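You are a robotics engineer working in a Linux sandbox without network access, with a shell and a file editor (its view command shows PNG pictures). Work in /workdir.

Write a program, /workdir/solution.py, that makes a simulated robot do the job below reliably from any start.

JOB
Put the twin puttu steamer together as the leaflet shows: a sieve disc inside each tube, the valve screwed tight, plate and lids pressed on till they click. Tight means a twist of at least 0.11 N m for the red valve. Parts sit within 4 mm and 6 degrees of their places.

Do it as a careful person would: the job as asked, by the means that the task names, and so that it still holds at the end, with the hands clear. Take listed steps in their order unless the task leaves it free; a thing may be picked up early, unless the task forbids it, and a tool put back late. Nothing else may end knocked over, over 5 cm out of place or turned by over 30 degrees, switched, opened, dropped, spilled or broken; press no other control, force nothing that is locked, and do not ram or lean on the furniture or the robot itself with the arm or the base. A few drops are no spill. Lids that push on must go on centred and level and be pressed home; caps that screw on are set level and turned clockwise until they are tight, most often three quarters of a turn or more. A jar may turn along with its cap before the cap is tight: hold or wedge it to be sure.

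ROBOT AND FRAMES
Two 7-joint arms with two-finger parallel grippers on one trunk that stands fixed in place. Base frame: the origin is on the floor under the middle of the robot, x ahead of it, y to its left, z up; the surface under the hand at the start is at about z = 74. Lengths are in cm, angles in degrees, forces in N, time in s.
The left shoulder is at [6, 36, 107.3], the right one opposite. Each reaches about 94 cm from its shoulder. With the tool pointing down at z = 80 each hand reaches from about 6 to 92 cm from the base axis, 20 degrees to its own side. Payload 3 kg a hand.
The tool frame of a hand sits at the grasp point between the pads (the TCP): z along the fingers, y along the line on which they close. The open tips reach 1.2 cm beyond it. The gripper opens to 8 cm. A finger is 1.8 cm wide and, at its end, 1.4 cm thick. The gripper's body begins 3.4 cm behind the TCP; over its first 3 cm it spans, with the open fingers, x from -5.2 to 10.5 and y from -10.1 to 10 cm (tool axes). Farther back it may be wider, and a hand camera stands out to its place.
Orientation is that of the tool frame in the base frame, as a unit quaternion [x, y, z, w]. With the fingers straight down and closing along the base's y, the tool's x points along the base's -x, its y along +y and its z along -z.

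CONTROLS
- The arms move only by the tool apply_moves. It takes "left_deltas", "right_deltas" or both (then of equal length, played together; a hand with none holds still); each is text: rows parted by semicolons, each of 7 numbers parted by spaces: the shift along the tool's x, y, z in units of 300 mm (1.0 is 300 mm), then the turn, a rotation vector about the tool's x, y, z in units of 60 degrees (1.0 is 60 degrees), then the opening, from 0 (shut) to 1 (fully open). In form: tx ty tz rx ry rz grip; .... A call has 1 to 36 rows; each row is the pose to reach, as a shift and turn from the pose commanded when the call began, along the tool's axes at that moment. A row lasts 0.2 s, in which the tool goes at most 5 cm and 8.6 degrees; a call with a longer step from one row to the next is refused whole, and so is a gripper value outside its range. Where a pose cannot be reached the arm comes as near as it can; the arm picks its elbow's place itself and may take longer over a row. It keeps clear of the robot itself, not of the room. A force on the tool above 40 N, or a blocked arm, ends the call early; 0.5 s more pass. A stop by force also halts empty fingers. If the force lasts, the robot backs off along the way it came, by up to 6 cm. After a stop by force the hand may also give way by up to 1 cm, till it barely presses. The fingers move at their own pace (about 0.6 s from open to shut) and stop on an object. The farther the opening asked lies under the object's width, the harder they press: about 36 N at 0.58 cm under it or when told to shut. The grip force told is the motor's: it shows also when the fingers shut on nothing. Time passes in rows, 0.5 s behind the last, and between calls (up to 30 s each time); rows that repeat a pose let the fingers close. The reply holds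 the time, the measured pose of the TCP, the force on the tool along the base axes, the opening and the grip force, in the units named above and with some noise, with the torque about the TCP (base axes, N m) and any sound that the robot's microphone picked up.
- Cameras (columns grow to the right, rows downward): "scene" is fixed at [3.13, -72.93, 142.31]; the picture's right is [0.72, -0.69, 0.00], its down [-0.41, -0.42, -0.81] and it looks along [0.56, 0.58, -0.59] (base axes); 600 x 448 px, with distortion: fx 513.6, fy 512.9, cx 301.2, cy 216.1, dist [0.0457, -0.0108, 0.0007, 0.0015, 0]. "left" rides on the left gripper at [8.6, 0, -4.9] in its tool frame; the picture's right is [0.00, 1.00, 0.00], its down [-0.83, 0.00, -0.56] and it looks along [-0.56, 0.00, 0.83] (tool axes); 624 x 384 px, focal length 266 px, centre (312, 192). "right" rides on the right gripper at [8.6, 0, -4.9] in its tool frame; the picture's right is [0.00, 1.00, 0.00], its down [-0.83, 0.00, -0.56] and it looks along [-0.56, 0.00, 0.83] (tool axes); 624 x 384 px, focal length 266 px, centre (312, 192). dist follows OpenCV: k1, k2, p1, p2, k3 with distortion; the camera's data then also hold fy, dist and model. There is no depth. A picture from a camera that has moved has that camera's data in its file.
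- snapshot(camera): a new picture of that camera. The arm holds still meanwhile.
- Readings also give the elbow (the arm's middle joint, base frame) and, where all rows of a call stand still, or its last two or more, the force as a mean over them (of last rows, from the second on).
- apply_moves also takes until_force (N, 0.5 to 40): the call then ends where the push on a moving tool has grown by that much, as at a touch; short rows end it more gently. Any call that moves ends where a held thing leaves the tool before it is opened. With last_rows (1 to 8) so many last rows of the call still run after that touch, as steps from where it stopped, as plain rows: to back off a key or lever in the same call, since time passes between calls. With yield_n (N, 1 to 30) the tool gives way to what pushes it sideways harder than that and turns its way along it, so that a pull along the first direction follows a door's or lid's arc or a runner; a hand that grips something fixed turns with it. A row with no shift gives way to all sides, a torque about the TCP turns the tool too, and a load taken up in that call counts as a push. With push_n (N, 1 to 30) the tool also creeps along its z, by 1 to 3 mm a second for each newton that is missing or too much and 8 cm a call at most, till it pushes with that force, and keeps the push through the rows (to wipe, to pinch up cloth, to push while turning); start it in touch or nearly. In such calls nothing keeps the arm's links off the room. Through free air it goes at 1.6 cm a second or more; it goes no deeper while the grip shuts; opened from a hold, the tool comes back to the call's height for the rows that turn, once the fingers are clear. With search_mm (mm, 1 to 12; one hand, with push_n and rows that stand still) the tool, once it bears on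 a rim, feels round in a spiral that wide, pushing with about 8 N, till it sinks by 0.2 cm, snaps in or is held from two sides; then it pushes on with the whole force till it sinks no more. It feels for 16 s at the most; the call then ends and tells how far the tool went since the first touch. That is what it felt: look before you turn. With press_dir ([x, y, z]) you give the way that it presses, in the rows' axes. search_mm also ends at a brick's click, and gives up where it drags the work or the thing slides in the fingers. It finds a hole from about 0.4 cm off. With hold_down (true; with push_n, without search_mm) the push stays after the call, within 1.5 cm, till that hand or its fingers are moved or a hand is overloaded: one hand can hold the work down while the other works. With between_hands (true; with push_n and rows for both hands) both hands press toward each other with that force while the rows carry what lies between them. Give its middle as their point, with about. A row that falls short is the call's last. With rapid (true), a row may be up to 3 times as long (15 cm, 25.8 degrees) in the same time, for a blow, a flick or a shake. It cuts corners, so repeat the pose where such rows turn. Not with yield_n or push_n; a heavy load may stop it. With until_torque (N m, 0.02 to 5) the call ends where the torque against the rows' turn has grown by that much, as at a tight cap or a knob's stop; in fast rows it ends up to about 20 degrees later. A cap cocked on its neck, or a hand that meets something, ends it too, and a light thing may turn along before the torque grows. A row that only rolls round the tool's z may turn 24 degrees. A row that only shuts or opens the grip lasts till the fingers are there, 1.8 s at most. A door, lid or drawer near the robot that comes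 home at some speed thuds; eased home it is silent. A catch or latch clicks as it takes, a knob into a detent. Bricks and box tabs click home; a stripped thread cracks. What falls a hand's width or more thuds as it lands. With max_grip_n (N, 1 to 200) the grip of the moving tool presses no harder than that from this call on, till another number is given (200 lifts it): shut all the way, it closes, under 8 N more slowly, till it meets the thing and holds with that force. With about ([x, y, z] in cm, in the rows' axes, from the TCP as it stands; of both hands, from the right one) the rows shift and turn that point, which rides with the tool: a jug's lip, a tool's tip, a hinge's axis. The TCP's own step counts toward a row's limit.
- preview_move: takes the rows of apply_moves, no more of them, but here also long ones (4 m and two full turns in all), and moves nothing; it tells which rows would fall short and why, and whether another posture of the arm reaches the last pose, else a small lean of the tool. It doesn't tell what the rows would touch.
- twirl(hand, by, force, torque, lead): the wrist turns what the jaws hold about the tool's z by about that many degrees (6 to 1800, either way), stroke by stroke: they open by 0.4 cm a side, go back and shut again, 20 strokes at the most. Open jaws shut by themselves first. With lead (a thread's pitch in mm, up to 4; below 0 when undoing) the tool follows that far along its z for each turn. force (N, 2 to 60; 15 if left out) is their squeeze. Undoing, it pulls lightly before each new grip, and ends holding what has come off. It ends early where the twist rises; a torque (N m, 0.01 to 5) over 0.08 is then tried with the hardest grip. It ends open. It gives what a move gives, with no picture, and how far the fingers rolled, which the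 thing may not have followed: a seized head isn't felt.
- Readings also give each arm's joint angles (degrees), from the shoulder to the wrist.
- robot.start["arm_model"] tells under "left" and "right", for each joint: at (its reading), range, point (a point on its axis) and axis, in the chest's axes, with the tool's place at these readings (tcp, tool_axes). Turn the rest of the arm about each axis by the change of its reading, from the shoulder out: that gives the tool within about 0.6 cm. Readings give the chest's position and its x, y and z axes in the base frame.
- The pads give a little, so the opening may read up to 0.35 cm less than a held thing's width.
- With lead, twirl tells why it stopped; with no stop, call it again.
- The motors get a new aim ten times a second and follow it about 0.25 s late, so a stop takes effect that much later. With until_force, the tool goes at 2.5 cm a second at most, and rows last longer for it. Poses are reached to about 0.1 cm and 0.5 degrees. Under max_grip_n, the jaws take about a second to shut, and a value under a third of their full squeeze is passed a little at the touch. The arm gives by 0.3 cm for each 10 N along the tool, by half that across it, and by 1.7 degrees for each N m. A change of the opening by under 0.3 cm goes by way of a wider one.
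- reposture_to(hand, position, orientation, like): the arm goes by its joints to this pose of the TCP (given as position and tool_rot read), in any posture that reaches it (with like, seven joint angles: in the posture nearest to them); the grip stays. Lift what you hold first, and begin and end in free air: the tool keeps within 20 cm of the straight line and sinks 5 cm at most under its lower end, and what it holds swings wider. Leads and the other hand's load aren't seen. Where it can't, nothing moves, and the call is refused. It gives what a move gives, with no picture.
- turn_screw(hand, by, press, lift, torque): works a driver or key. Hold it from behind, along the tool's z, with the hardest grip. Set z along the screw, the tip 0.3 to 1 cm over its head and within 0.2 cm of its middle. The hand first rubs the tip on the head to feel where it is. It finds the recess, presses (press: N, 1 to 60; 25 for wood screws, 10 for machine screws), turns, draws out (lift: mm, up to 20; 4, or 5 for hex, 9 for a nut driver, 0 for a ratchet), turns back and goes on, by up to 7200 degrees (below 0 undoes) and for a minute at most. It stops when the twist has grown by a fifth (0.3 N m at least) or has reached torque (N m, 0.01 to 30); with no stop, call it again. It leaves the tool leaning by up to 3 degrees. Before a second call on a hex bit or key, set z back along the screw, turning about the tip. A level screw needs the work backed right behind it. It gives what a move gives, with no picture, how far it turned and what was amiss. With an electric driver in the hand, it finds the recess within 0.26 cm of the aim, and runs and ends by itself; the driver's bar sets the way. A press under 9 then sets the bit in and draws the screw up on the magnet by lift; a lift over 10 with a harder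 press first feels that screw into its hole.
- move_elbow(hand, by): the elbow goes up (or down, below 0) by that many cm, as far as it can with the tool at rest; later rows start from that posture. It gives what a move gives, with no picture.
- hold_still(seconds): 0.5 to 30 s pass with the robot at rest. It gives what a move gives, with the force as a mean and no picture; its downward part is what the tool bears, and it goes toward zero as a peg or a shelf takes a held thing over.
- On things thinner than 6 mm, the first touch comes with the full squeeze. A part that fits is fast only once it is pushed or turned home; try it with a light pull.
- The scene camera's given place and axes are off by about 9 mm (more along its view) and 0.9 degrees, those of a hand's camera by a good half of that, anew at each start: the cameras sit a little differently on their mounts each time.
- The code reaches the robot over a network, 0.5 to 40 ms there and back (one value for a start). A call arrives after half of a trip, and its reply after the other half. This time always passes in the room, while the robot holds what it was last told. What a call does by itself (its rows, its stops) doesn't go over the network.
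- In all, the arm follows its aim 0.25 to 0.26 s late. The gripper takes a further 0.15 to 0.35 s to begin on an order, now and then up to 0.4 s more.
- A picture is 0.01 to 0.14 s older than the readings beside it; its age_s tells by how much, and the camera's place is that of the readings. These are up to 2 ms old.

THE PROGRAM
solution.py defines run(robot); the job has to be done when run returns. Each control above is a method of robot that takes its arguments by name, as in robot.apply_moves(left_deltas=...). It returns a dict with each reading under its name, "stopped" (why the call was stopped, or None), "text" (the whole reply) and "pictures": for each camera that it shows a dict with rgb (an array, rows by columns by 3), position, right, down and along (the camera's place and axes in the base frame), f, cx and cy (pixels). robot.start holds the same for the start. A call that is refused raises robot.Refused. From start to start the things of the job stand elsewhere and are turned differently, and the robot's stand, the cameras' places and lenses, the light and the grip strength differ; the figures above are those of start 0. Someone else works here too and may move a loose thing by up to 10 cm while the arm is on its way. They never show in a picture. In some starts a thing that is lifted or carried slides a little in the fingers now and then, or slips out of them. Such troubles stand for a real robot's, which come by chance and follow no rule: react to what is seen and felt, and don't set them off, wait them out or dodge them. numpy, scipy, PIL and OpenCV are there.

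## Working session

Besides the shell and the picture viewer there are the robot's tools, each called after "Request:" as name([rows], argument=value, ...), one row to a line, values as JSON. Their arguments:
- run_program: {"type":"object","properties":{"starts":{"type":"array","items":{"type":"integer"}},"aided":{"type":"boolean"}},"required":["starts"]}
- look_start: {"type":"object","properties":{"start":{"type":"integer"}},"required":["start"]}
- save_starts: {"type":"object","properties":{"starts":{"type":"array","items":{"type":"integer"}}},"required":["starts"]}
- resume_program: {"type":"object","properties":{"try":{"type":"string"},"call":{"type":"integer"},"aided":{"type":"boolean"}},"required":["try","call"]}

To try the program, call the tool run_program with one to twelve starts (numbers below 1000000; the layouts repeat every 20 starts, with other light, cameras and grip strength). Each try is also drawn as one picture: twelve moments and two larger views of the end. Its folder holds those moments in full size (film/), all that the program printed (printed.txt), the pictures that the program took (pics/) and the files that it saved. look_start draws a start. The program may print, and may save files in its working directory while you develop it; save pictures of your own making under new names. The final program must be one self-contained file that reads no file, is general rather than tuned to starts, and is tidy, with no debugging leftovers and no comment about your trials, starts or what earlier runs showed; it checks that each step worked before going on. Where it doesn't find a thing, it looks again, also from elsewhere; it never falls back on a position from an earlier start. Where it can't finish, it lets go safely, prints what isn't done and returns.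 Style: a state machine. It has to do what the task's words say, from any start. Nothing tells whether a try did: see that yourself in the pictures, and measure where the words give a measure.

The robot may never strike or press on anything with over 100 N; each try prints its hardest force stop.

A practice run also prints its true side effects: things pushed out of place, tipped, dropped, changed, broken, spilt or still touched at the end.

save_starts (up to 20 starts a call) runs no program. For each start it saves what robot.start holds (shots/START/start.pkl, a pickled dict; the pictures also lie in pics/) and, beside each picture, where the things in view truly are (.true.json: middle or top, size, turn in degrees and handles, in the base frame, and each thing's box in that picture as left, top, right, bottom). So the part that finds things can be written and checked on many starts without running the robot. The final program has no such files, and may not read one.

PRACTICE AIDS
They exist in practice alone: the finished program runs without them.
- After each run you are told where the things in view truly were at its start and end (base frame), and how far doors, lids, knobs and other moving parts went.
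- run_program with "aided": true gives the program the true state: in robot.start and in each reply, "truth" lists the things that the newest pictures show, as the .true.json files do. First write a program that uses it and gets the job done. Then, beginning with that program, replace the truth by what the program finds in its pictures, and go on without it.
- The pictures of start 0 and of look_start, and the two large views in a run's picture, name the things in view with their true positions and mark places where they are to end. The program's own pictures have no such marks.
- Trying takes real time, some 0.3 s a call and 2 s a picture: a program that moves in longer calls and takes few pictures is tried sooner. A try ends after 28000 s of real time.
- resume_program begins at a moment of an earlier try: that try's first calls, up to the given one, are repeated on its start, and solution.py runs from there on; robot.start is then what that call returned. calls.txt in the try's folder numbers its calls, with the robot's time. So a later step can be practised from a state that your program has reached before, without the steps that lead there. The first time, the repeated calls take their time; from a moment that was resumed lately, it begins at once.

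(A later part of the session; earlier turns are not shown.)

```bash
cd /workdir; cat src/a_base.py src/b_world.py
```

```text
"""Assemble the twin puttu steamer with two arms and their hand cameras.

Lengths are in cm, angles in degrees, forces in N and torques in N m.  A pose is a
4 x 4 matrix.  A part's own frame has its origin in the middle of its foot, z up.
"""
import itertools
import math
from collections import Counter, namedtuple
from contextlib import suppress
from dataclasses import dataclass

import cv2
import numpy as np
from scipy.spatial.transform import Rotation

# ------------------------------------------------------------------ frames

UP = np.array([0.0, 0.0, 1.0])
DOWN = np.diag([-1.0, 1.0, -1.0, 1.0])


def pose(at=(0, 0, 0), yaw=0.0, lean=0.0, roll=0.0):
    """The pose at a point, turned about z (yaw), then about its own x (roll) and y (lean)."""
    (cz, cy, cx), (sz, sy, sx) = (f(np.radians([yaw, lean, roll])) for f in (np.cos, np.sin))
    return np.array([[cz * cy - sz * sx * sy, -sz * cx, cz * sy + sz * sx * cy, at[0]],
                     [sz * cy + cz * sx * sy, cz * cx, sz * sy - cz * sx * cy, at[1]],
                     [-cx * sy, sx, cx * cy, at[2]],
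                     [0.0, 0.0, 0.0, 1.0]])


def angles(frame):
    """Yaw, lean and roll of a pose."""
    return np.degrees([math.atan2(-frame[0, 1], frame[1, 1]),
                       math.atan2(-frame[2, 0], frame[2, 2]),
                       math.asin(np.clip(frame[2, 1], -1, 1))])


def inverse(frame):
    return np.linalg.inv(frame)


def carry(frame, points):
    """Points given in a frame, expressed in that frame's parent."""
    return np.asarray(points, float) @ frame[:3, :3].T + frame[:3, 3]


def shifted(frame, by):
    moved = frame.copy()
    moved[:3, 3] += by
    return moved


def raised(frame, by):
    return shifted(frame, by * UP)


def at_height(frame, height):
    return raised(frame, height - frame[2, 3])


def ring(radius, count):
    """Points spread evenly round a level circle."""
    turns = np.linspace(0, 2 * math.pi, count, endpoint=False)
    return radius * np.column_stack([np.cos(turns), np.sin(turns), 0 * turns])


def turn_vector(frame):
    return Rotation.from_matrix(frame[:3, :3]).as_rotvec(degrees=True)


def gap(one, other):
    """Distance and angle between two poses."""
    step = inverse(one) @ other
    return np.linalg.norm(step[:3, 3]), np.linalg.norm(turn_vector(step))


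def apart(one, other):
    """Distance between two poses, seen from above."""
    return math.hypot(*(one[:2, 3] - other[:2, 3]))


def nearest(points, others):
    return np.linalg.norm(points[:, None] - others[None], axis=2).min()


def tilt(frame):
    return math.degrees(math.acos(np.clip(frame[2, 2], -1, 1)))


def unit(vector):
    return vector / (np.linalg.norm(vector, axis=-1, keepdims=True) + 1e-9)


def wrap(angle, middle=0.0):
    return (angle - middle + 180) % 360 - 180 + middle


# ------------------------------------------------------------------ the steamer's parts

TABLE = 74.0
SOCKETS = ((3.825, 0.0), (-3.825, 0.0))
NIPPLE = (0.0, -5.8)
HANDLE = namedtuple('Handle', 'middle half_width height')(11.0, 2.4, 6.7)

Solid = namedtuple('Solid', 'radius low high bore at', defaults=(-1.0, (0.0, 0.0)))

# A way for a part to lie after a fall: how it leans, by how much it is turned to set it on its way up,
# where it may be held for that (height on its axis, yaw from across it) and the openings (as in Kind).
Fall = namedtuple('Fall', 'lean turn holds width opening')


@dataclass(frozen=True)
class Kind:
    """What the leaflet's parts measure, and how each is held and seated."""
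    name: str
    count: int
    solids: tuple
    holds: tuple = ()        # (x, y, z, yaw) of the grasp point in the part's frame
    width: tuple = (0, 0)    # the opening reads between these when the part is held
    opening: float = 8.0     # to reach round the part
    release: float = 8.0     # to let go of it in its seat
    seat: float = 0.0        # its foot when it is home, over the pot's foot
    entry: float = 0.0       # its foot over the seat where it may first touch
    slack: float = 0.5       # it has gone in if it stops no higher than this over the seat
    presses: tuple = ()      # the forces that are tried till it clicks
    pegged: bool = False     # whether it goes over a close-fitting peg
    falls: tuple = ()
    round: bool = True

    @property
    def radius(self):
        return max(solid.radius + math.hypot(*solid.at) for solid in self.solids)

    @property
    def height(self):
        return max((solid.high for solid in self.solids), default=0.0)


POT = Kind('pot', 1, (Solid(9.0, 1.0, 7.0, 8.0), Solid(8.2, 7.0, 9.5, 7.5),
                      *(Solid(2.9, 5.4, 6.4, at=(x, 0.0)) for x in (-9.9, 9.9))), round=False)
GASKET = Kind('gasket', 1, (Solid(8.2, 1.2, 1.45, 7.0), Solid(7.2, 0.0, 1.45, 7.0)),
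              holds=((0, 7.58, 1.6, 0), (0, -7.58, 1.6, 0)), width=(0.8, 1.5),
              opening=3.6, release=2.8, seat=8.3, entry=1.2, slack=1.15)
PLATE = Kind('plate', 1, (Solid(8.2, 1.2, 1.5), Solid(6.9, 0.0, 1.2), Solid(0.35, 1.5, 2.7, at=NIPPLE),
                          *(Solid(3.05, 1.5, 3.6, 2.95, at) for at in SOCKETS)),
             holds=tuple((x, y, 3.0, yaw + skew) for x, y in SOCKETS for yaw in (0, 180) for skew in (0, -20, 20)),
             width=(5.7, 6.3), seat=8.6, entry=1.2, slack=0.7, presses=(25.0, 33.0), round=False)
VALVE = Kind('valve', 1, (Solid(1.25, 0.65, 2.6), Solid(0.8, 0.0, 0.65)),
             holds=((0, 0, 1.9, 0),), width=(2.1, 2.75), opening=5.5, release=3.6,
             seat=10.5, entry=1.0, slack=0.45, pegged=True,
             falls=(Fall(90, 70, ((1.7, 0), (1.3, 90)), (2.1, 2.8), 5.5),
                    Fall(180, 60, ((1.7, 0),), (2.1, 2.8), 5.5)))
SIEVE = Kind('sieve', 2, (Solid(2.2, 0.0, 0.35), Solid(0.8, 0.35, 3.5)),
             holds=((0, 0, 3.1, 0),), width=(1.2, 1.7), opening=5.0, release=2.2,
             seat=10.1, entry=2.1, slack=0.4, pegged=True,
             falls=(Fall(113, 68, ((2.5, 0), (1.5, 90)), (1.2, 4.6), 6.0),))
TUBE = Kind('tube', 2, (Solid(2.55, 0.0, 13.5, 2.45), Solid(2.75, 6.1, 10.55, 2.45)),
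            holds=((0, 0, 11.8, 0),), width=(4.9, 5.65), release=7.0, seat=10.1, entry=3.6,
            falls=(Fall(90, 90, ((11.8, 0), (8.3, 0), (3.0, 0)), (4.7, 5.65), 8.0),
                   Fall(180, 90, ((1.7, 0),), (4.7, 5.65), 8.0)))
LID = Kind('lid', 2, (Solid(2.85, 0.0, 1.15), Solid(1.0, 1.85, 3.0)),
           holds=((0, 0, 2.7, 0),), width=(1.7, 2.15), opening=5.5, release=4.0,
           seat=22.7, entry=0.9, slack=0.45, presses=(6.0, 8.0),
           falls=(Fall(131, 74, ((0.55, 0),), (5.2, 6.0), 8.0), Fall(180, 49, ((0.55, 0),), (5.2, 6.0), 8.0)))
LEAFLET = Kind('leaflet', 1, (), round=False)
ORDER = (GASKET, PLATE, VALVE, SIEVE, TUBE, LID)


class Part:
    def __init__(self, kind, frame):
        self.kind = kind
        self.pose = frame
        self.slot = None       # its place in the steamer once it is fitted
        self.perched = False   # whether it rests on some other thing

    @property
    def middle(self):
        return carry(self.pose, self.kind.height / 2 * UP)

    @property
    def fall(self):
        """The way it lies, or None if it is the right way up."""
        return next((fall for fall in self.kind.falls if abs(fall.lean - tilt(self.pose)) < 23), None)

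    def outline(self):
        """Points round the part, in its own frame."""
        return np.vstack([ring(solid.radius, 12) + (*solid.at, z)
                          for solid in self.kind.solids for z in (solid.low, solid.high)])

    def columns(self):
        """Upright cylinders (x, y, radius, top) that cover the part."""
        slant = math.sin(math.radians(tilt(self.pose)))
        found = []
        for solid in self.kind.solids:
            steps = 2 + int(slant * (solid.high - solid.low) / 2)
            axis = carry(self.pose, [(*solid.at, z) for z in np.linspace(solid.high, solid.low, steps)])
            for x, y, z in axis[:1] if tilt(self.pose) < 6 else axis:
                found.append((x, y, solid.radius, z + solid.radius * slant))
        return found


def resting(kind, lean=0.0, yaw=0.0, at=(0, 0, TABLE)):
    """The pose of a part that leans like this on a surface, with its middle over a point of it."""
    part = Part(kind, pose(lean=lean))
    lowest = carry(part.pose, part.outline())[:, 2].min()
    return pose(at, yaw) @ shifted(part.pose, (-part.middle[0], 0, -lowest))


class Leaflet(Part):
    """The standing card: its pose is the middle of its front edge, x pointing into it."""
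    HALF_WIDTH, HEIGHT, SLOPE = 21.0, 26.5, math.radians(30)

    def __init__(self, frame):
        super().__init__(LEAFLET, frame)

    def distance(self, points):
        x, y, z = carry(inverse(self.pose), points).T
        face = z * math.sin(self.SLOPE) - x * math.cos(self.SLOPE)
        return np.maximum.reduce([face, -x, np.abs(y) - self.HALF_WIDTH, z - self.HEIGHT])


class Obstacles:
    """Things as columns standing on the table, so that going straight up is always safe."""

    def __init__(self, parts, leaflet=None):
        self.columns = np.array([column for part in parts for column in part.columns()], float).reshape(-1, 4)
        self.leaflet = leaflet

    def distance(self, points):
        x, y, radius, top = self.columns.T
        side = np.hypot(points[:, :1] - x, points[:, 1:2] - y) - radius
        above = points[:, 2:] - top
        both = np.where((side > 0) & (above > 0), np.hypot(side, above), np.maximum(side, above))
        nearest = both.min(axis=1, initial=99.0)
        return np.minimum(nearest, self.leaflet.distance(points)) if self.leaflet else nearest


class World:
    """Where everything was last seen."""

    def __init__(self):
        self.pot = None
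        self.leaflet = None
        self.parts = []

    def things(self, without=()):
        return [part for part in [self.pot] + self.parts if part and part not in without]

    def obstacles(self, without=()):
        return Obstacles(self.things(without), self.leaflet)

    def loose(self, kind=None):
        return [part for part in self.parts if part.slot is None and kind in (None, part.kind)]

    def missing(self, kind):
        return kind.count - sum(part.kind is kind for part in self.parts)

    def fitted(self, kind, slot=None):
        return next((part for part in self.steamer() if part.kind is kind and slot in (None, part.slot)), None)

    def steamer(self):
        return self.things(self.loose())

    def open_slots(self, kind):
        """Where a part of this kind is still wanted; the plate's two ways round are its slots."""
        if kind is PLATE:
            return [] if self.fitted(PLATE) else [0, 1]
        return [slot for slot in range(kind.count) if not self.fitted(kind, slot)]

    def next_kind(self):
        return next((kind for kind in ORDER if self.open_slots(kind)), None)

    def sits(self, part, slot):
        """Whether a part is in this seat, level and right down."""
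        seat, points = self.seat(part.kind, slot), part.outline()
        rise = (carry(part.pose, points) - carry(seat, points))[:, 2].max()
        angle = tilt(part.pose) if part.kind.round else gap(part.pose, seat)[1]
        return apart(part.pose, seat) < 0.45 and rise < 0.5 and angle < 5

    def seat(self, kind, slot):
        """The pose that a part has when it is home."""
        if kind in (GASKET, PLATE):
            return self.pot.pose @ pose((0, 0, kind.seat), 180 * slot)
        if kind is LID:
            return self.fitted(TUBE, slot).pose @ pose((0, 0, LID.seat - TUBE.seat))
        at = NIPPLE if kind is VALVE else SOCKETS[slot]
        return self.fitted(PLATE).pose @ pose((*at, kind.seat - PLATE.seat))
```

```bash
cd /workdir; cat src/c_motion.py src/d_plan.py
```

```text
# ------------------------------------------------------------------ the robot

FULL_OPENING = 8.0
TIP = 1.2
CAMERA_MOUNT = np.array([8.6, 0.0, -4.9])
CAMERA_ALONG = np.array([-0.562, 0.0, 0.827])


def box_points(low, high, spacing):
    """Points on the faces of a box."""
    axes = [np.linspace(a, b, 1 + math.ceil((b - a) / spacing)) for a, b in zip(low, high)]
    grid = np.array(list(itertools.product(*axes)))
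    return grid[(np.isclose(grid, low) | np.isclose(grid, high)).any(axis=1)]


HAND = np.vstack([box_points((-2.2, -10.2, -11.5), (2.2, 10.2, -3.4), 2.0),     # body
                  box_points((-5.2, -1.8, -9.2), (-2.2, 1.8, -5.2), 2.0),       # box on its back
                  box_points((6.8, -1.9, -9.6), (11.2, 1.9, -4.9), 2.0),        # camera
                  box_points((2.2, -0.6, -11.0), (6.8, 0.6, -8.0), 2.5),        # camera's stalk
                  box_points((-4.2, -4.2, -30.0), (4.2, 4.2, -11.5), 4.2)])     # wrist
LINK_RADIUS = 6.5
PARKING = np.array([42.0, 46.0, TABLE + 32])     # of the left hand
MOST_FAILURES = 3                                # at one pose


def finger_boxes(opening):
    """Lowest and highest corners of the boxes that make up both fingers, in the tool's frame."""
    boxes = []
    for inner, outer, back, front in ((0.0, 1.4, -0.9, TIP), (0.5, 2.0, -2.0, -0.9), (1.0, 2.6, -3.4, -2.0)):
        near, far = opening / 2 + inner, opening / 2 + outer
        boxes += [((-0.9, near, back), (0.9, far, front)), ((-0.9, -far, back), (0.9, -near, front))]
    return boxes


def finger_points(opening):
    return np.array([corner for box in finger_boxes(opening) for corner in itertools.product(*zip(*box))])


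class Mishap(Exception):
    """Something did not go as planned."""


class OutOfReach(Mishap):
    """The arm has come only near a pose."""


class Link:
    """The calls to the robot, with its latest readings."""

    def __init__(self, robot):
        self.robot = robot
        self.readings = dict(robot.start)
        self.clicks = 0      # how many latches have been heard to take, less those heard to let go
        self.last_arm = None

    def call(self, name, **arguments):
        try:
            reply = getattr(self.robot, name)(**arguments)
        except self.robot.Refused as refusal:
            raise Mishap(f'{name} was refused: {refusal}') from refusal
        self.readings.update(reply)
        heard = str(reply.get('heard'))
        self.clicks += heard.count('snap') - heard.count('pop')
        return reply


Posture = namedtuple('Posture', 'strain links')


class Arm:
    UPPER_ARM, FOREARM, CRANK = 32.66, 39.28, math.radians(12.1)
    HUB, OFFSET = 20.7, 8.8      # the wrist's place behind the TCP and off the tool's axis
    FORK = 6.5                   # the forearm reaches the wrist from this far to one side
    ROW_SHIFT, ROW_TURN, ROWS = 30.0, 60.0, 36

    def __init__(self, link, name):
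        self.link, self.name = link, name
        self.side = 1 if name == 'left' else -1
        model = link.readings['arm_model'][name]
        self.shoulder = np.array(link.readings['chest position']) + model['point'][0]
        self.twist_range = sorted(self.side * limit for limit in model['range'][6])
        self.parking = pose(PARKING * (1, self.side, 1)) @ DOWN
        self.rest = list(self.joints)
        self.opening = FULL_OPENING
        self.load = None     # the held part
        self.hold = None     # its pose in the tool's frame
        self.span = None     # its width between the fingers
        self.taken = None    # the tool's pose when it took the part
        self.aim = self.pose
        self.shunned = []    # aims that came to nothing

    def reading(self, what):
        return self.link.readings[f'{self.name}_{what}']

    @property
    def pose(self):
        frame = pose(self.reading('position'))
        frame[:3, :3] = Rotation.from_quat(self.reading('tool_rot')).as_matrix()
        return frame

    @property
    def joints(self):
        return self.reading('joint angles')

    @property
    def width(self):
        return self.reading('gripper_width')

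    def held(self):
        """The held part where it is now."""
        return Part(self.load.kind, self.pose @ self.hold)

    def bearing(self, frame):
        x, y = frame[:2, 3] - self.shoulder[:2]
        return math.degrees(math.atan2(y, x))

    def heading(self, frame):
        """Yaw, lean and roll of a tool pose, with the yaw in the turn that the wrist allows."""
        yaw, lean, roll = angles(frame @ DOWN)
        return np.array([wrap(yaw, self.bearing(frame) + np.mean(self.twist_range)), lean, roll])

    def posture(self, frame):
        """The easiest way for the arm to stand at a tool pose: the elbow up, the wrist off its limits."""
        low, high = self.twist_range
        twist = np.tile(np.arange(low + 12, high - 12, 1.0), 2)
        back = -frame[:3, 2]
        across = np.outer(np.cos(np.radians(twist)), frame[:3, 0]) + np.outer(np.sin(np.radians(twist)), frame[:3, 1])
        wrist = frame[:3, 3] + self.HUB * back + self.OFFSET * across
        reach = np.linalg.norm(self.shoulder - wrist, axis=1)
        inward = (self.shoulder - wrist) / reach[:, None]
        corner = np.arccos(np.clip((self.FOREARM ** 2 + reach ** 2 - self.UPPER_ARM ** 2)
                                   / (2 * self.FOREARM * reach), -1, 1))
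        along, sideways = inward @ back, (inward * across).sum(axis=1)
        ratio = np.cos(corner + self.CRANK) / np.hypot(along, sideways)
        bend = np.arctan2(sideways, along) + np.repeat([1, -1], len(twist) // 2) * np.arccos(np.clip(ratio, -1, 1))
        forearm = np.outer(np.cos(bend), back) + np.sin(bend)[:, None] * across
        outward = unit(forearm - (forearm * inward).sum(axis=1)[:, None] * inward)
        swivel = np.degrees(np.arccos(np.clip(outward[:, 2] / np.sqrt(1 - inward[:, 2] ** 2), -1, 1)))
        roll = np.degrees(np.arccos(np.clip((np.cross(outward, inward) * np.cross(back, across)).sum(axis=1), -1, 1)))
        bend = wrap(np.degrees(bend), 73)
        strain = (swivel / 12 + (roll / 70) ** 2 + np.abs(twist) / 120
                  + np.maximum(0, 40 - np.minimum(twist - low, high - twist)) / 15
                  + np.maximum(0, reach - 66) / 2 + np.maximum(0, 28 - reach) / 2)
        strain[(np.abs(ratio) > 1) | (reach > 70.8) | (reach < 23.5) | (bend < -22) | (bend > 168)
               | (roll > 140) | (swivel > 50)] = math.inf
        best = np.argmin(strain if strain.min() < math.inf else reach)
        elbow = wrist[best] + self.FOREARM * (math.cos(corner[best]) * inward[best] + math.sin(corner[best]) * outward[best])
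        links = np.linspace(wrist[best], elbow, 6)
        return Posture(strain[best], np.vstack([links, links[:3] + self.FORK * np.cross(across[best], back)]))

    def rows(self, start, frames, openings):
        rows = []
        for frame, opening in zip(frames, itertools.chain(openings, itertools.repeat(self.opening))):
            step = inverse(start) @ frame
            row = [*step[:3, 3] / self.ROW_SHIFT, *turn_vector(step) / self.ROW_TURN, opening / FULL_OPENING]
            rows.append(' '.join(f'{value:.5f}' for value in row))
        return {f'{self.name}_deltas': '; '.join(rows)}

    def play(self, frames, rest=1, openings=(), **options):
        """Go through poses, one to a row.  Returns why the robot stopped early, or None."""
        start, frames = self.pose, list(frames) + [frames[-1]] * rest
        self.link.last_arm, self.aim = self, frames[-1]
        while frames:
            count = 1
            while count < min(len(frames), self.ROWS) and gap(start, frames[count])[1] < 172:
                count += 1
            stopped = self.link.call('apply_moves', **self.rows(start, frames[:count], openings), **options)['stopped']
            if self.load and self.width < self.span - 0.7:
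                lost, self.load = self.load, None
                raise Mishap(f'the {lost.kind.name} slipped out of the fingers')
            if stopped:
                return stopped
            start, frames = frames[count - 1], frames[count:]
        return None

    def line(self, start, goal, speed, turn=8.0):
        """Poses from one to another that gather and lose speed gently."""
        first, last = self.heading(start), self.heading(goal)
        need = max(np.linalg.norm(goal[:3, 3] - start[:3, 3]) / speed, np.linalg.norm(last - first) / turn)
        count = math.ceil(need) + 2 if need > 0.4 else 1
        steps = np.array([min(k + 1, count - k, 3) for k in range(count)])
        return [pose(start[:3, 3] + share * (goal[:3, 3] - start[:3, 3]), *(first + share * (last - first))) @ DOWN
                for share in steps.cumsum() / steps.sum()]

    def glide(self, goal, speed=2.0):
        self.follow(self.line(self.pose, goal, speed))

    def follow(self, frames):
        """Go through free air to the last of these poses."""
        stopped = self.play(frames)
        distance, angle = gap(self.pose, frames[-1])
        if stopped:
            self.shunned += [frames[-1]] * MOST_FAILURES
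            raise Mishap(f'the {self.name} hand was {stopped}')
        if distance > 2.0 or angle > 5.0:
            raise OutOfReach(f'the {self.name} hand did not reach its goal')

    def settle(self, goal):
        """Work off what is left of a move."""
        for _ in range(2):
            distance, angle = gap(self.pose, goal)
            if distance > 0.15 or angle > 0.6:
                self.glide(goal, 1.0)

    def lower(self, goal, force, step):
        """Go down over a pose and to it, until something pushes back.  Returns whether it did."""
        depth = self.pose[2, 3] - goal[2, 3]
        heights = np.linspace(depth, 0, 1 + max(1, math.ceil(depth / step)))[1:]
        return bool(self.play([raised(goal, height) for height in heights], until_force=force))

    def descend(self, goal, force=4.0):
        """Come down to a pose beside or round a thing, feeling for anything in the way."""
        self.glide(raised(goal, 2.8))
        if not self.lower(goal, force, 0.4):
            self.settle(goal)
        elif self.pose[2, 3] > goal[2, 3] + 0.4:
            raise Mishap(f'the {self.name} fingers met something on their way down')

    def press(self, force):
        """Press on what the tool bears on, up to this force in all."""
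        self.lower(raised(self.pose, -2.1), max(force - self.reading('contact_force')[2], 2.0), 0.062)

    def feel_round(self, middle):
        """Bear lightly on a peg and circle over it, wider and wider.  Returns whether the tool has sunk."""
        top = self.pose[2, 3]
        for radius in (0.09, 0.17, 0.25, 0.33):
            level = at_height(middle, self.pose[2, 3])
            self.play([shifted(level, point) for point in ring(radius, round(90 * radius) + 1)] + [level],
                      rest=2, push_n=2, press_dir=(-level[2, :3]).tolist())
            if self.pose[2, 3] < top - 0.2:
                return True
        return False

    def take(self, part):
        self.load, self.hold, self.span, self.taken = part, inverse(self.pose) @ part.pose, self.width, self.pose

    def grip(self, opening):
        self.opening = opening
        self.play([self.pose], rest=2)

    def shut_on(self, name, least, most):
        """Shut the fingers, in small steps over the widths where they should meet the thing."""
        steps = np.arange(most + 0.2, least - 0.5, -0.4)
        self.opening = 0.0
        self.play([self.pose] * len(steps), rest=2, openings=steps)
        if not least < self.width < most:
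            raise Mishap(f'the fingers shut to {self.width} cm on the {name}')

    def room(self, frame, obstacles, opening=None):
        """Least distance of the hand and forearm, and of the fingers, from the things about."""
        hand = carry(frame, HAND)
        fingers = carry(frame, finger_points(self.opening if opening is None else opening))
        links = self.posture(frame).links
        return (min(obstacles.distance(hand).min(), hand[:, 2].min() - TABLE,
                    obstacles.distance(links).min() - LINK_RADIUS, links[:, 2].min() - TABLE - LINK_RADIUS),
                obstacles.distance(fingers).min())

    def clear_height(self, frame, obstacles):
        """The least height, at this place and turn, at which the hand clears all, and its load even if it swings."""
        low, high = TABLE, TABLE + 42
        while high - low > 0.5:
            trial = at_height(frame, (low + high) / 2)
            room = min(self.room(trial, obstacles))
            if self.load:
                outline = carry(self.hold, self.load.outline())
                load, swing = carry(trial, outline), 0.35 * np.abs(outline[:, :1]) * UP
                room = min(room, obstacles.distance(load - swing).min() + 0.7, load[:, 2].min() - TABLE + 0.7)
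            low, high = (low, trial[2, 3]) if room > 2.5 else (trial[2, 3], high)
        return high

    def steeper(self, frame):
        """The pose with no more lean than the wrist can keep while it turns."""
        yaw, lean, roll = self.heading(frame)
        return pose(frame[:3, 3], yaw, np.clip(lean, -36, 30), roll) @ DOWN

    def travel(self, goal, obstacles):
        """Go over the things in the way: an empty hand at one height, a load slowly and as low as it can."""
        start = self.pose
        speed, ramp = (1.6, 2.0) if self.load else (4.6, 0.0)
        way, level = [start], at_height(goal, start[2, 3])
        for station in (self.steeper(start), self.steeper(level), level):
            way += self.line(way[-1], station, speed) if max(gap(way[-1], station)) > 0.01 else []
        needs = np.array([self.clear_height(frame, obstacles) for frame in way])
        needs[[0, -1]] = np.maximum(needs[[0, -1]], (start[2, 3], goal[2, 3]))
        rows = np.arange(len(way))
        heights = (needs - ramp * np.maximum(0, np.abs(rows[:, None] - rows) - 2)).max(axis=1)
        way = [at_height(frame, height) for frame, height in zip(way, heights)]
        self.follow(self.line(start, way[0], speed) + way[1:] + self.line(way[-1], goal, speed))


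# ------------------------------------------------------------------ planning

LEANS = (0, 12, -12, 24, -24, 36, -36)
SPINS = range(0, 360, 15)
LOOK_HEIGHT = 9.0

# pick is the part's pose, turned about its axis to suit the grasp (the tool's pose in that frame).  place is
# where it is to go: in the frame of its seat in that slot or, without a slot, in the base frame.
Transfer = namedtuple('Transfer', 'cost arm part pick grasp slot place')
Target = namedtuple('Target', 'slot places cost', defaults=(0.0,))
Tightening = namedtuple('Tightening', 'cost turner holder wedge')


def crowds(arm, frame, links):
    """Whether the hand or the forearm would come near the other arm where that is parked."""
    parked = np.linspace(arm.shoulder[:2], arm.parking[:2, 3], 8) * (1, -1)
    return nearest(carry(frame, HAND)[:, :2], parked) < 14.5 or nearest(links[:, :2], parked) < 12 + LINK_RADIUS


def strain(arm, frame, above=0.0):
    """What a tool pose costs the arm, if it must also get this far above it; infinite beyond its limits."""
    posture = arm.posture(frame)
    failures = sum(apart(frame, aim) < 5 and gap(frame, aim)[1] < 20 for aim in arm.shunned)
    if posture.strain == math.inf or failures >= MOST_FAILURES or crowds(arm, frame, posture.links):
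        return math.inf
    return max(posture.strain, arm.posture(raised(frame, above)).strain) + 1.5 * failures


def pose_cost(arm, frame, opening, obstacles, own, above):
    """Strain plus the risk of touching; own holds what the fingers, but not the hand, may come near."""
    points = carry(frame, HAND)
    cost = strain(arm, frame, above) if points[:, 2].min() > TABLE + 1.0 else math.inf
    if cost == math.inf:
        return cost
    hand, fingers = arm.room(frame, obstacles, opening)
    if hand < 1.0 or fingers < 0.4 or own.distance(points).min() < 0.4:
        return math.inf
    return cost + max(0, 3.5 - hand) + max(0, 1.5 - fingers)


def cheapest(arm, frames, grasp, opening, obstacles, own, above):
    """The least cost of holding a part in one of these poses, and that pose's number."""
    return min((pose_cost(arm, frame @ grasp, opening, obstacles, own, above), k) for k, frame in enumerate(frames))


def grasps(part):
    """Tool poses in the part's frame, each with what it costs."""
    if part.fall:
        rest = resting(part.kind, part.fall.lean)
        for rank, (z, yaw) in enumerate(part.fall.holds):
            for flip, lean in itertools.product((0, 180), (0, *range(-35, 76, 10))):
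                tool = pose(carry(rest, z * UP), yaw + flip, lean) @ DOWN
                lowest = carry(tool, finger_points(0))[:, 2].min()
                yield inverse(rest) @ raised(tool, max(0, TABLE + 0.2 - lowest)), abs(lean) / 30 + 2 * rank
        return
    for lift, (x, y, z, yaw), lean in itertools.product((0, 0.4)[:1 + part.perched], part.kind.holds, LEANS):
        angle = math.radians(lean)
        corner = TIP * (math.cos(angle) - 1) + 0.9 * abs(math.sin(angle))
        grasp = pose((x, y, z + corner + lift), yaw, lean) @ DOWN
        hides_seat = x * grasp[0, 0] < 0
        yield grasp, abs(lean) / 8 + abs(wrap(2 * yaw)) / 80 + 1.5 * hides_seat + 3 * lift


def beneath(world, kind, slot):
    """The fitted parts that the fingers come near by design when this part is seated."""
    shared = [part for part in world.steamer() if part.kind in (POT, GASKET, PLATE)]
    return shared + [part for part in world.steamer() if part.slot == slot and part.kind in (SIEVE, TUBE)
                     and kind is not VALVE]


def seat_target(kind, slot, cost=0.0):
    return Target(slot, [pose(yaw=spin) for spin in (SPINS if kind.round else (0,))], cost)


def table_target(kind, spot, lean=0.0):
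    return Target(None, [resting(kind, lean, spin, spot) for spin in SPINS[::2]])


def placing(world, arm, part, grasp, target, without=()):
    """The least cost of having a part at a target with this grasp, and the place for that."""
    if target.slot is None:
        base, near, opening = np.eye(4), [], (part.fall or part.kind).opening
    else:
        base, near, opening = world.seat(part.kind, target.slot), beneath(world, part.kind, target.slot), part.kind.release
    frames = [base @ place for place in target.places]
    own = Obstacles(near + ([] if part.fall else [Part(part.kind, frames[0])]))
    cost, k = cheapest(arm, frames, grasp, opening, world.obstacles([part, *near, *without]), own, 8.0)
    return cost + target.cost, target.places[k]


def plan_transfer(world, arms, part, targets, without=()):
    """The cheapest way to take a part to one of the targets."""
    best = None
    around, own = world.obstacles([part, *without]), Obstacles([] if part.fall else [part])
    spins = SPINS if part.kind.round and not 45 < tilt(part.pose) < 160 else (0,)
    picks = [part.pose @ pose(yaw=spin) for spin in spins]
    for arm, (grasp, cost) in itertools.product(arms, grasps(part)):
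        if best and cost >= best.cost:
            continue
        picking, k = cheapest(arm, picks, grasp, (part.fall or part.kind).opening, around, own, 14.0)
        for target in targets if picking < math.inf else ():
            more, place = placing(world, arm, part, grasp, target, without)
            if cost + picking + more < (best.cost if best else math.inf):
                best = Transfer(cost + picking + more, arm, part, picks[k], grasp, target.slot, place)
    return best


def vantage(point, distance, yaw, lean):
    """The tool pose from which the hand's camera looks at a point from this far."""
    frame = pose(point, yaw, lean) @ DOWN
    return frame @ pose(-CAMERA_MOUNT - distance * CAMERA_ALONG)


def wedges():
    """Tool poses in the pot's frame with the shut fingers beside a handle, where they stop it turning clockwise."""
    tips = np.array(list(itertools.product((-0.9, 0.9), (-1.4, 1.4), (-0.9, TIP))))
    for yaw, skew, lean in itertools.product((0, 180), range(-40, 41, 10), (-16, -22, -28, -35, -43, -52)):
        frame = pose((-HANDLE.middle, 0, HANDLE.height), skew, lean) @ DOWN
        frame[1, 3] = HANDLE.half_width + 0.25 - carry(frame, tips)[:, 1].min()
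        yield pose(yaw=yaw) @ frame, abs(skew) / 40


def plan_tightening(world, arms, plate, without=()):
    """Which hand turns the valve, and where the other one wedges a handle of the pot."""
    best = None
    around = world.obstacles([*world.steamer(), *without])
    steamer = Obstacles(world.steamer() + [Part(PLATE, plate)])
    valve = plate @ pose((*NIPPLE, VALVE.seat - PLATE.seat))
    for turner, holder in itertools.permutations(arms):
        turning = pose(carry(valve, VALVE.holds[0][:3]), turner.bearing(valve)) @ DOWN
        sweep = np.vstack([carry(turning @ pose(yaw=yaw), HAND) for yaw in range(0, 360, 20)])
        effort = strain(turner, turning, 10.0)
        if effort == math.inf or around.distance(sweep).min() < 1.0:
            continue
        turner_links = turner.posture(turning).links

        def off_sweep(points):
            side = np.hypot(*(points[:, :2] - valve[:2, 3]).T) - np.hypot(*HAND[:, :2].T).max()
            return np.maximum(side, sweep[:, 2].min() - points[:, 2]).min()
        for wedge, cost in wedges():
            frame = world.pot.pose @ wedge
            hand, links = carry(frame, HAND), holder.posture(frame).links
            room = min(off_sweep(hand), off_sweep(links) - LINK_RADIUS,
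                       nearest(links, turner_links) - 2 * LINK_RADIUS, nearest(turner_links, hand) - LINK_RADIUS)
            if room > 1.5:
                cost += effort + pose_cost(holder, frame, 0.0, around, steamer, 12.0) + max(0, 5 - room)
                if cost < (best.cost if best else math.inf):
                    best = Tightening(cost, turner, holder, wedge)
    return best


def free_spots(world, part):
    """Points on the table with room for a part, the roomiest and nearest first."""
    grid = np.array([(x, y, TABLE) for x in np.arange(40, 73, 4.0) for y in np.arange(-44, 45, 4.0)])
    room = world.obstacles([part]).distance(grid) - max(part.kind.radius, part.kind.height / 2 if part.fall else 0)
    merit = np.minimum(room, 12) - 0.08 * np.linalg.norm(grid - part.middle, axis=1)
    spots = []
    for index in np.argsort(-merit):
        if room[index] > 3 and all(np.linalg.norm(grid[index] - spot) > 9 for spot in spots):
            spots.append(grid[index])
    return spots
```

```bash
cd /workdir; cat src/f_job.py src/z_dev.py
```

```text
# ------------------------------------------------------------------ the job

SURVEYS = (((55, 40, 0), (77, 38, 0), (65, 18, 0)),          # x, y to the hand's side, yaw away from that side
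           ((42, 14, 30), (72, 8, -25), (56, 54, -30), (80, 28, 35)))
CALIBRATION = ((-70, 0, 25), (0, 28, 22), (80, 0, 25), (20, 0, 36))      # yaw as above, lean, distance
PROBES = [(0, 0, 0), (0, 0, 0), *ring(0.16, 4)]
CLOSE_LOOKS = ((-40, 10, 22), (50, 10, 22))
TIGHT = 0.2
PITCH = 0.1
STROKE, LEAST_TURN, MOST_TURN = 240, 600, 1600     # of the valve
MOST_STEPS, MOST_MISHAPS = 300, 16


class Job:
    """The state machine: each state does one step, checks it and returns the next state."""

    def __init__(self, robot):
        self.link = Link(robot)
        self.arms = [Arm(self.link, name) for name in ('left', 'right')]
        self.world = World()
        self.eyes = Eyes(self.link, self.world, self.arms)
        self.views = []          # the latest pictures of the table
        self.plan = None         # the Transfer under way
        self.tightening = None
        self.doubtful = set()    # kinds of part that may have fallen over
        self.faults = []         # what the last look found amiss
        self.screwed = 0.0       # how far the valve has been turned
        self.calibrated = self.tight = self.borne_down = False

    def run(self):
        state, mishaps = self.survey, 0
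        for _ in range(MOST_STEPS):
            try:
                state = state()
            except Mishap as mishap:
                print(f'{state.__name__}: {mishap}')
                mishaps += 1
                state = self.recover if mishaps <= MOST_MISHAPS else None
            if not state:
                break
        self.finish()

    # -------------------------------------------------------------- helpers

    def other(self, arm):
        return self.arms[1 - self.arms.index(arm)]

    def go(self, arm, goal):
        arm.travel(goal, self.world.obstacles([arm.load]))

    def park(self, arm):
        """Take a hand out of the way, and untwist the arm there; go by the joints if it is hemmed in."""
        if max(gap(arm.pose, arm.parking)) > 3:
            with suppress(OutOfReach):
                self.go(arm, arm.parking)
        if max(abs(arm.joints[2]), abs(arm.joints[4])) > 45 or max(gap(arm.pose, arm.parking)) > 5:
            self.link.call('reposture_to', hand=arm.name, position=arm.parking[:3, 3].tolist(),
                           orientation=Rotation.from_matrix(arm.parking[:3, :3]).as_quat().tolist(), like=arm.rest)

    def view_from(self, arm, frame):
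        arm.opening = FULL_OPENING
        with suppress(OutOfReach):
            self.go(arm, at_height(frame, max(frame[2, 3], arm.clear_height(frame, self.world.obstacles()))))
        return self.eyes.look(arm)

    def sweep(self, spots):
        """Pictures of the table from high above."""
        return [self.view_from(arm, vantage((x, y * arm.side, TABLE), 47.4, -yaw * arm.side, 20))
                for arm in self.arms for x, y, yaw in spots]

    def circle(self, arm, point, stations):
        """Pictures of a point from several sides."""
        self.park(self.other(arm))
        bearing = arm.bearing(pose(point))
        views = []
        for yaw, lean, distance in stations:
            frames = [vantage(point, distance - 3 * ease / 4, bearing - (yaw * arm.side) * (1 - ease / 8), lean / (1 + ease))
                      for ease in range(5)]
            frame = next((frame for frame in frames if strain(arm, frame) < 3.5), None)
            views += [] if frame is None else [self.view_from(arm, frame)]
        return views

    def nearer_arm(self, point):
        return self.arms[0 if point[1] > 0 else 1]

    def clicks_owed(self):
        return sum(bool(part.kind.presses) for part in self.world.steamer()) - self.link.clicks

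    def pick_pose(self):
        return self.plan.part.pose @ self.plan.grasp

    def target(self):
        plan = self.plan
        return plan.place if plan.slot is None else self.world.seat(plan.part.kind, plan.slot) @ plan.place

    def over_target(self, height):
        """The tool pose that has the held part this far over where it is to go."""
        return raised(self.target(), height) @ inverse(self.plan.arm.hold)

    def shortfall(self):
        """How far the held part is over where it is to go."""
        return self.plan.arm.pose[2, 3] - self.over_target(0)[2, 3]

    def make_room(self, planner, wanted=()):
        """Plan to set a part down elsewhere, one in the way or a wanted one, so that the planner finds a way."""
        world = self.world
        blockers = [part for part in world.loose() if part not in wanted]
        if planner(blockers):
            for part in sorted(blockers, key=lambda part: part.kind.height):
                if planner([other for other in blockers if other is not part]):
                    blockers.remove(part)
        else:
            blockers = []
        for part in blockers + list(wanted):
            home = part.pose
            for spot in free_spots(world, part)[:8]:
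                helpful, target = [], table_target(part.kind, spot, part.fall.lean if part.fall else 0)
                for place in target.places if plan_transfer(world, self.arms, part, [target]) else ():
                    if part.fall or not part.kind.round or not helpful:
                        part.pose = place
                        helps = planner([other for other in blockers if other is not part])
                    helpful += [place] if helps else []
                part.pose = home
                self.plan = helpful and plan_transfer(world, self.arms, part, [Target(None, helpful)])
                if self.plan:
                    return self.approach
        raise Mishap('found no way to do the next step')

    def targets(self, part):
        """Where a part should go next: to one of its seats or, if it has fallen over, onto the table on its way up."""
        if part.fall:
            return [table_target(part.kind, spot, part.fall.lean - part.fall.turn)
                    for spot in free_spots(self.world, part)[:3]]
        return [seat_target(part.kind, slot, self.later_cost(slot) if part.kind is PLATE else 0)
                for slot in self.world.open_slots(part.kind)]

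    def later_cost(self, slot):
        """How hard the valve will be to tighten with the plate this way round."""
        for without, extra in ((self.world.loose(PLATE), 0.0), (self.world.loose(), 8.0)):
            plan = plan_tightening(self.world, self.arms, self.world.seat(PLATE, slot), without)
            if plan:
                return plan.cost + extra
        return 40.0

    # -------------------------------------------------------------- looking round

    def survey(self):
        self.views = self.sweep(SURVEYS[0])
        return self.take_stock if self.calibrated else self.calibrate

    def calibrate(self):
        self.eyes.spot_pot(self.views)
        if not self.world.pot:
            self.eyes.spot_pot(self.sweep(SURVEYS[1]))
        if not self.world.pot:
            raise Mishap('the pot is not to be seen')
        rim = carry(self.world.pot.pose, POT.height * UP)
        close_views = [view for arm in self.arms for view in self.circle(arm, rim, CALIBRATION)]
        self.calibrated = self.eyes.calibrate(self.views, close_views)
        if not self.calibrated:
            raise Mishap('the pictures of the pot do not agree')
        self.park(self.arms[-1])
        return self.take_stock

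    def take_stock(self):
        """Find everything; for what is missing, look again from elsewhere and for other ways that it may lie."""
        world, eyes = self.world, self.eyes
        for again in (False, True):
            if again:
                self.views += self.sweep(SURVEYS[1])
            eyes.find_steamer(self.views)
            if not world.leaflet:
                eyes.find_leaflet(self.views)
            if eyes.find_loose(self.views) and world.leaflet:
                return self.examine
        top = carry(world.pot.pose, POT.height * UP)
        self.views += self.circle(self.nearer_arm(top), top, CLOSE_LOOKS)
        for kind in filter(world.missing, sorted(ORDER, key=lambda kind: -kind.radius * kind.height)):
            eyes.find_strays(self.views, kind)
            self.doubtful.add(kind)
        return self.examine

    def examine(self):
        for part in self.world.loose():
            if part.kind in self.doubtful:
                views = self.circle(self.nearer_arm(part.middle), part.middle, CLOSE_LOOKS)
                if views:
                    self.eyes.examine(views, part)
        self.doubtful.clear()
        return self.choose

    def choose(self):
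        """Plan the next step of the leaflet."""
        world, kind = self.world, self.world.next_kind()
        self.plan = None
        if self.clicks_owed() > 0 and not self.borne_down and not (kind and world.fitted(TUBE)):
            return self.bear_down
        if world.fitted(VALVE) and not self.tight:
            def planner(without):
                return plan_tightening(world, self.arms, world.fitted(PLATE).pose, without)
            self.tightening = planner([])
            return self.wedge_pot if self.tightening else self.make_room(planner)
        if not kind:
            return self.inspect
        if not world.loose(kind):
            raise Mishap(f'no {kind.name} is to be seen')
        wanted = [part for part in world.loose(kind) if part.perched] or world.loose(kind)
        targets = {part: self.targets(part) for part in wanted}

        def planner(without):
            plans = [plan_transfer(world, self.arms, part, targets[part], without) for part in wanted]
            return min(filter(None, plans), key=lambda plan: plan.cost, default=None)
        self.plan = planner([])
        return self.approach if self.plan else self.make_room(planner, wanted)

    # -------------------------------------------------------------- moving a part

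    def approach(self):
        arm, part = self.plan.arm, self.plan.part
        part.pose = self.plan.pick
        print('==', part.kind.name, arm.name, self.plan.slot, 'cost %.1f' % self.plan.cost, np.round(angles(self.pick_pose() @ DOWN)), np.round(angles(self.target() @ self.plan.grasp @ DOWN)))  # DEV
        self.park(self.other(arm))
        arm.opening = (part.fall or part.kind).opening
        self.go(arm, raised(self.pick_pose(), LOOK_HEIGHT))
        self.eyes.find(self.eyes.look(arm), part)
        arm.glide(raised(self.pick_pose(), 3.5))
        self.eyes.find(self.eyes.look(arm), part)
        return self.grasp

    def grasp(self):
        arm, part = self.plan.arm, self.plan.part
        arm.descend(self.pick_pose())
        arm.shut_on(part.kind.name, *(part.fall or part.kind).width)
        if not part.fall:
            self.eyes.find(self.eyes.look(arm), part, FAINT)
        arm.take(part)
        return self.set_down if self.plan.slot is None else self.bring

    def set_down(self):
        arm, part = self.plan.arm, self.plan.part
        self.go(arm, self.over_target(2.6))
        if not part.fall:
            with suppress(Mishap):
                self.eyes.check_hold(self.eyes.look(arm), arm)
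            arm.glide(self.over_target(1.6))
        arm.lower(self.over_target(-0.8), 2.5, 0.1)
        opening = (part.fall or part.kind).opening
        part.pose, part.perched, arm.load = self.target(), False, None
        arm.grip(opening)
        arm.glide(raised(arm.pose, LOOK_HEIGHT))
        self.doubtful.add(part.kind)
        return self.examine

    def bring(self):
        arm = self.plan.arm
        self.go(arm, self.over_target(arm.load.kind.entry + 4))
        view = self.eyes.look(arm)
        self.eyes.check_hold(view, arm)
        self.eyes.track(view, arm)
        return self.seat

    def seat(self):
        """Lower the part into its seat; where it stops short, lift it and try a little to the side."""
        arm, kind = self.plan.arm, self.plan.part.kind
        for probe in PROBES:
            for _ in range(3):
                arm.glide(self.over_target(kind.entry + 0.9))
                view = self.eyes.look(arm)
                if not self.eyes.check_hold(view, arm):
                    break
            self.eyes.track(view, arm)
            if kind is LID:
                self.eyes.refit(view, arm, self.world.fitted(TUBE, self.plan.slot))
            arm.glide(shifted(self.over_target(kind.entry + 0.35), probe))
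            goal, clicks = shifted(self.over_target(-0.4), probe), self.link.clicks
            if kind is GASKET:
                goal[2, 3] = TABLE + POT.height + TIP + 0.15
            touched = arm.lower(goal, 2.5 if kind is VALVE else 3.5, 0.1)
            print('   seat', kind.name, touched, 'off', np.round(arm.pose[:3, 3] - self.over_target(0)[:3, 3], 2), arm.reading('contact_force'))  # DEV
            if kind.pegged and self.shortfall() > kind.slack and arm.feel_round(goal):
                arm.lower(at_height(arm.pose, goal[2, 3]), 2.5, 0.1)
                print('   felt', np.round(arm.pose[:3, 3] - self.over_target(0)[:3, 3], 2))  # DEV
            if self.link.clicks > clicks:
                return self.release
            if self.shortfall() < kind.slack:
                return self.press
        raise Mishap(f'the {kind.name} does not go in')

    def press(self):
        arm, clicks = self.plan.arm, self.link.clicks
        for force in self.plan.part.kind.presses:
            if self.link.clicks <= clicks:
                arm.press(force)
                print('   press', force, self.link.clicks, np.round(arm.pose[:3, 3] - self.over_target(0)[:3, 3], 2), arm.reading('contact_force'))  # DEV
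        return self.release

    def release(self):
        arm, part = self.plan.arm, self.plan.part
        part.pose, part.slot, part.perched = self.world.seat(part.kind, self.plan.slot), self.plan.slot, False
        arm.load, self.borne_down = None, False
        arm.grip(part.kind.release)
        arm.glide(raised(arm.pose, 6), 1.5)
        latched = part.kind.presses and self.clicks_owed() <= 0
        if not self.eyes.is_home([self.eyes.look(arm)], part) and not latched:
            part.slot = None
            raise Mishap(f'the {part.kind.name} does not sit in its place')
        return self.choose

    def bear_down(self):
        """Press on both sockets, or on both lids, with the fingertips, to make a latch take that has not."""
        world, self.borne_down = self.world, True
        top, opening = (LID, 2 * SOCKETS[0][0] - 1.4) if world.fitted(LID) else (PLATE, 0.0)
        poses = [pose((0, 0, top.seat + top.height - PLATE.seat + TIP), yaw) @ DOWN for yaw in (90, -90)]
        plate = world.fitted(PLATE)
        arm, over = min(itertools.product(self.arms, poses), key=lambda way: strain(way[0], plate.pose @ way[1], 6))
        self.park(self.other(arm))
        arm.opening = opening
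        self.go(arm, raised(plate.pose @ over, 6))
        self.eyes.track(self.eyes.look(arm), arm)
        arm.glide(raised(plate.pose @ over, 2))
        arm.lower(raised(plate.pose @ over, -0.5), 3.0, 0.1)
        arm.press(PLATE.presses[-1])
        arm.glide(raised(arm.pose, 6))
        return self.choose

    # -------------------------------------------------------------- the valve

    def valve_pose(self):
        """The turning hand's pose at the start of a stroke."""
        arm, valve = self.tightening.turner, self.world.fitted(VALVE)
        return pose(carry(valve.pose, VALVE.holds[0][:3]), arm.bearing(valve.pose) + arm.twist_range[1] - 25) @ DOWN

    def screw(self, by, step, torque):
        """Turn the held valve clockwise, following its thread.  Returns whether the twist rose by this torque."""
        arm = self.tightening.turner
        turns = [arm.pose @ pose((0, 0, angle * PITCH / 360), angle) for angle in np.arange(step, by + 0.1, step)]
        return 'torque' in (arm.play(turns, until_torque=torque) or '')

    def wedge_pot(self):
        holder, wedge = self.tightening.holder, self.world.pot.pose @ self.tightening.wedge
        self.park(self.tightening.turner)
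        holder.opening = 0.0
        self.go(holder, raised(wedge, LOOK_HEIGHT))
        if score([self.eyes.look(holder)], self.world.steamer(), coarse=0.5) < FAINT:
            raise Mishap('the steamer is no longer where it was')
        holder.descend(wedge)
        return self.reach_valve

    def reach_valve(self):
        arm = self.tightening.turner
        arm.opening = VALVE.release
        self.go(arm, raised(self.valve_pose(), 6))
        self.eyes.track(self.eyes.look(arm), arm)
        arm.descend(self.valve_pose(), 3.0)
        self.eyes.track(self.eyes.look(arm), arm)
        return self.turn_valve

    def turn_valve(self):
        """One stroke; where the twist rises, go on slowly till the valve is tight."""
        arm, valve = self.tightening.turner, self.world.fitted(VALVE)
        arm.settle(self.valve_pose())
        arm.shut_on(VALVE.name, *VALVE.width)
        first = arm.heading(arm.pose)[0]
        rose = self.screw(STROKE, 10, TIGHT / 2)
        stiff = rose and self.screw(min(70, STROKE + 40 - first + arm.heading(arm.pose)[0]), 2, TIGHT)
        turned = first - arm.heading(arm.pose)[0]
        print('   stroke turned %.0f z %.2f w %.2f' % (turned, arm.pose[2, 3], arm.width), rose, stiff, arm.reading('torque'), self.tightening.holder.reading('contact_force'))  # DEV
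        self.screwed += turned
        self.tight = stiff and self.screwed > LEAST_TURN
        valve.pose = raised(valve.pose, -turned * PITCH / 360)
        if not self.tight and (stiff or self.screwed > MOST_TURN):
            return self.unscrew
        arm.grip(VALVE.release)
        if self.tight:
            return self.leave_valve
        arm.follow(arm.line(arm.pose, arm.pose @ pose(yaw=-turned), 1.0, 22.0))
        return self.turn_valve

    def unscrew(self):
        """Take off a valve that has stuck early or never comes tight, to set it on afresh."""
        arm, valve = self.tightening.turner, self.world.fitted(VALVE)
        self.link.call('twirl', hand=arm.name, by=-min(self.screwed + 360, 1800), force=30, lead=-10 * PITCH)
        self.screwed = 0.0
        if arm.reading('gripper_force') > 5 and VALVE.width[0] < arm.width < VALVE.width[1]:
            valve.pose, valve.slot = arm.pose @ inverse(pose(VALVE.holds[0][:3]) @ DOWN), None
            arm.take(valve)
        else:
            arm.grip(VALVE.release)
        return self.leave_valve

    def leave_valve(self):
        arm, holder = self.tightening.turner, self.tightening.holder
        arm.glide(raised(arm.pose, LOOK_HEIGHT))
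        view = self.eyes.look(arm)
        self.park(arm)
        holder.glide(raised(holder.pose, LOOK_HEIGHT))
        self.park(holder)
        if not self.tight:
            raise Mishap('the valve did not run onto its thread properly')
        self.eyes.find_steamer([view])
        return self.choose

    # -------------------------------------------------------------- the end, and mishaps

    def inspect(self):
        middle = carry(self.world.pot.pose, 16 * UP)
        views = [view for arm in self.arms for view in self.circle(arm, middle, ((0, 0, 30),))]
        self.eyes.find_steamer(views)
        self.faults = [f'the {part.kind.name} does not show in its place' for part in self.world.parts
                       if part.kind not in (GASKET, SIEVE) and not self.eyes.is_home(views, part)]
        return None

    def put_back(self, arm):
        """Set the held part down on the table, the way up that it was; failing that, where it was taken."""
        part, grasp = arm.load, inverse(arm.hold)
        lean = part.fall.lean if part.fall else 0
        cost, place = min((placing(self.world, arm, part, grasp, table_target(part.kind, spot, lean))
                           for spot in free_spots(self.world, part)[:6]), key=lambda way: way[0])
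        if cost == math.inf:
            place = arm.taken @ arm.hold
        self.plan = Transfer(0.0, arm, part, part.pose, grasp, None, place)
        self.set_down()

    def withdraw(self):
        """Put back what is held, open the fingers and take both hands away, the one nearer the pot first."""
        pot = self.world.pot
        for arm in sorted(self.arms, key=lambda arm: apart(arm.pose, pot.pose) if pot else 0):
            if arm.load:
                self.put_back(arm)
            if arm.opening == 0 and arm.width > 0.5:
                arm.grip(min(arm.width + 1.2, FULL_OPENING))
            self.park(arm)

    def recover(self):
        """Start afresh from a new look round, minded to do the step that failed in some other way."""
        arm = self.link.last_arm
        if arm:
            arm.shunned.append(arm.aim)
        if self.plan:
            self.doubtful.add(self.plan.part.kind)
        self.withdraw()
        return self.survey

    def finish(self):
        try:
            self.withdraw()
        except Mishap as mishap:
            self.faults.append(str(mishap))
        undone = [f'a {kind.name} is not fitted' for kind in ORDER if self.world.open_slots(kind)]
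        undone += ['the valve is not tight'] * (not self.tight)
        undone += ['the plate or a lid has not clicked'] * (self.clicks_owed() > 0)
        print('Not done: ' + '; '.join(undone + self.faults) if undone or self.faults else 'The steamer is put together.')


def run(robot):
    Job(robot).run()


# ---- development wrapper
import pickle as _pickle, sys as _sys, time as _time, traceback as _tb, builtins as _b
_run = run; WALL = 3600
def run(robot):
    LOG = []; out = open('out.txt', 'w'); t0 = _time.time(); jobs = []
    def pr(*a, **k):
        _b.print('[%d %.0fs]' % (len(LOG), max([e['r'].get('time', 0) for e in LOG[-4:]] + [0])), *a, file=out, flush=True)
    globals()['print'] = pr
    class Proxy:
        start = robot.start; Refused = robot.Refused
        def __getattr__(s, name):
            def f(**kw):
                fr = _sys._getframe(1); chain = []; job = None
                while fr:
                    if isinstance(fr.f_locals.get('self'), Job): job = fr.f_locals['self']; chain.append(fr.f_code.co_name)
                    fr = fr.f_back
                if _time.time() - t0 > WALL or len(LOG) > 1100: pr('WATCHDOG'); raise SystemExit
                r = getattr(robot, name)(**kw)
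                e = dict(name=name, kw=kw, state=chain[-2] if len(chain) > 1 else '', wall=_time.time() - t0,
                         r={k: v for k, v in r.items() if k not in ('pictures',) and (k != 'text' or name == 'preview_move' or r.get('stopped'))})
                if name == 'snapshot':
                    e['cam'] = {k: v for k, v in r['pictures'][kw['camera']].items() if k != 'rgb'}
                    if job:
                        w = job.world
                        e['world'] = [(p.kind.name, p.pose.copy(), p.slot) for p in [w.pot] + w.parts if p]
                        e['leaflet'] = w.leaflet and w.leaflet.pose
                        e['arms'] = {a.name: (a.load and a.load.kind.name, None if a.hold is None else a.hold.copy()) for a in job.arms}
                        pl = job.plan
                        e['plan'] = pl and (pl.part.kind.name, pl.slot, pl.part.pose.copy())
                        e['mounts'] = {k: v.error.copy() for k, v in job.eyes.cameras.items()}
                LOG.append(e)
                if r.get('heard'): pr('heard', r['heard'])
                if r.get('stopped') and not any(k.startswith('until') for k in kw): pr('stopped', r['stopped'][:150])
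                if name == 'snapshot' and job and r.get('truth'):
                    for a in job.arms:
                        if a.load:
                            c = carry(a.pose @ a.hold, (0, 0, a.load.kind.height / 2))
                            t = min(r['truth'], key=lambda t: np.linalg.norm(t['centre'] - c)); pr('      true held', t['name'], np.round(a.pose[:3, :3].T @ (t['centre'] - c), 2), t['tilt'])
                if len(LOG) % 25 == 0: _pickle.dump(LOG, open('log.pkl', 'wb'))
                return r
            return f
    try: _run(Proxy())
    except SystemExit: pass
    except Exception: pr(_tb.format_exc())
    import resource; pr('END wall %.0f cpu %.0f rss %.0f' % (_time.time() - t0, _time.process_time(), resource.getrusage(0).ru_maxrss / 1e3))
    _pickle.dump(LOG, open('log.pkl', 'wb'))
```

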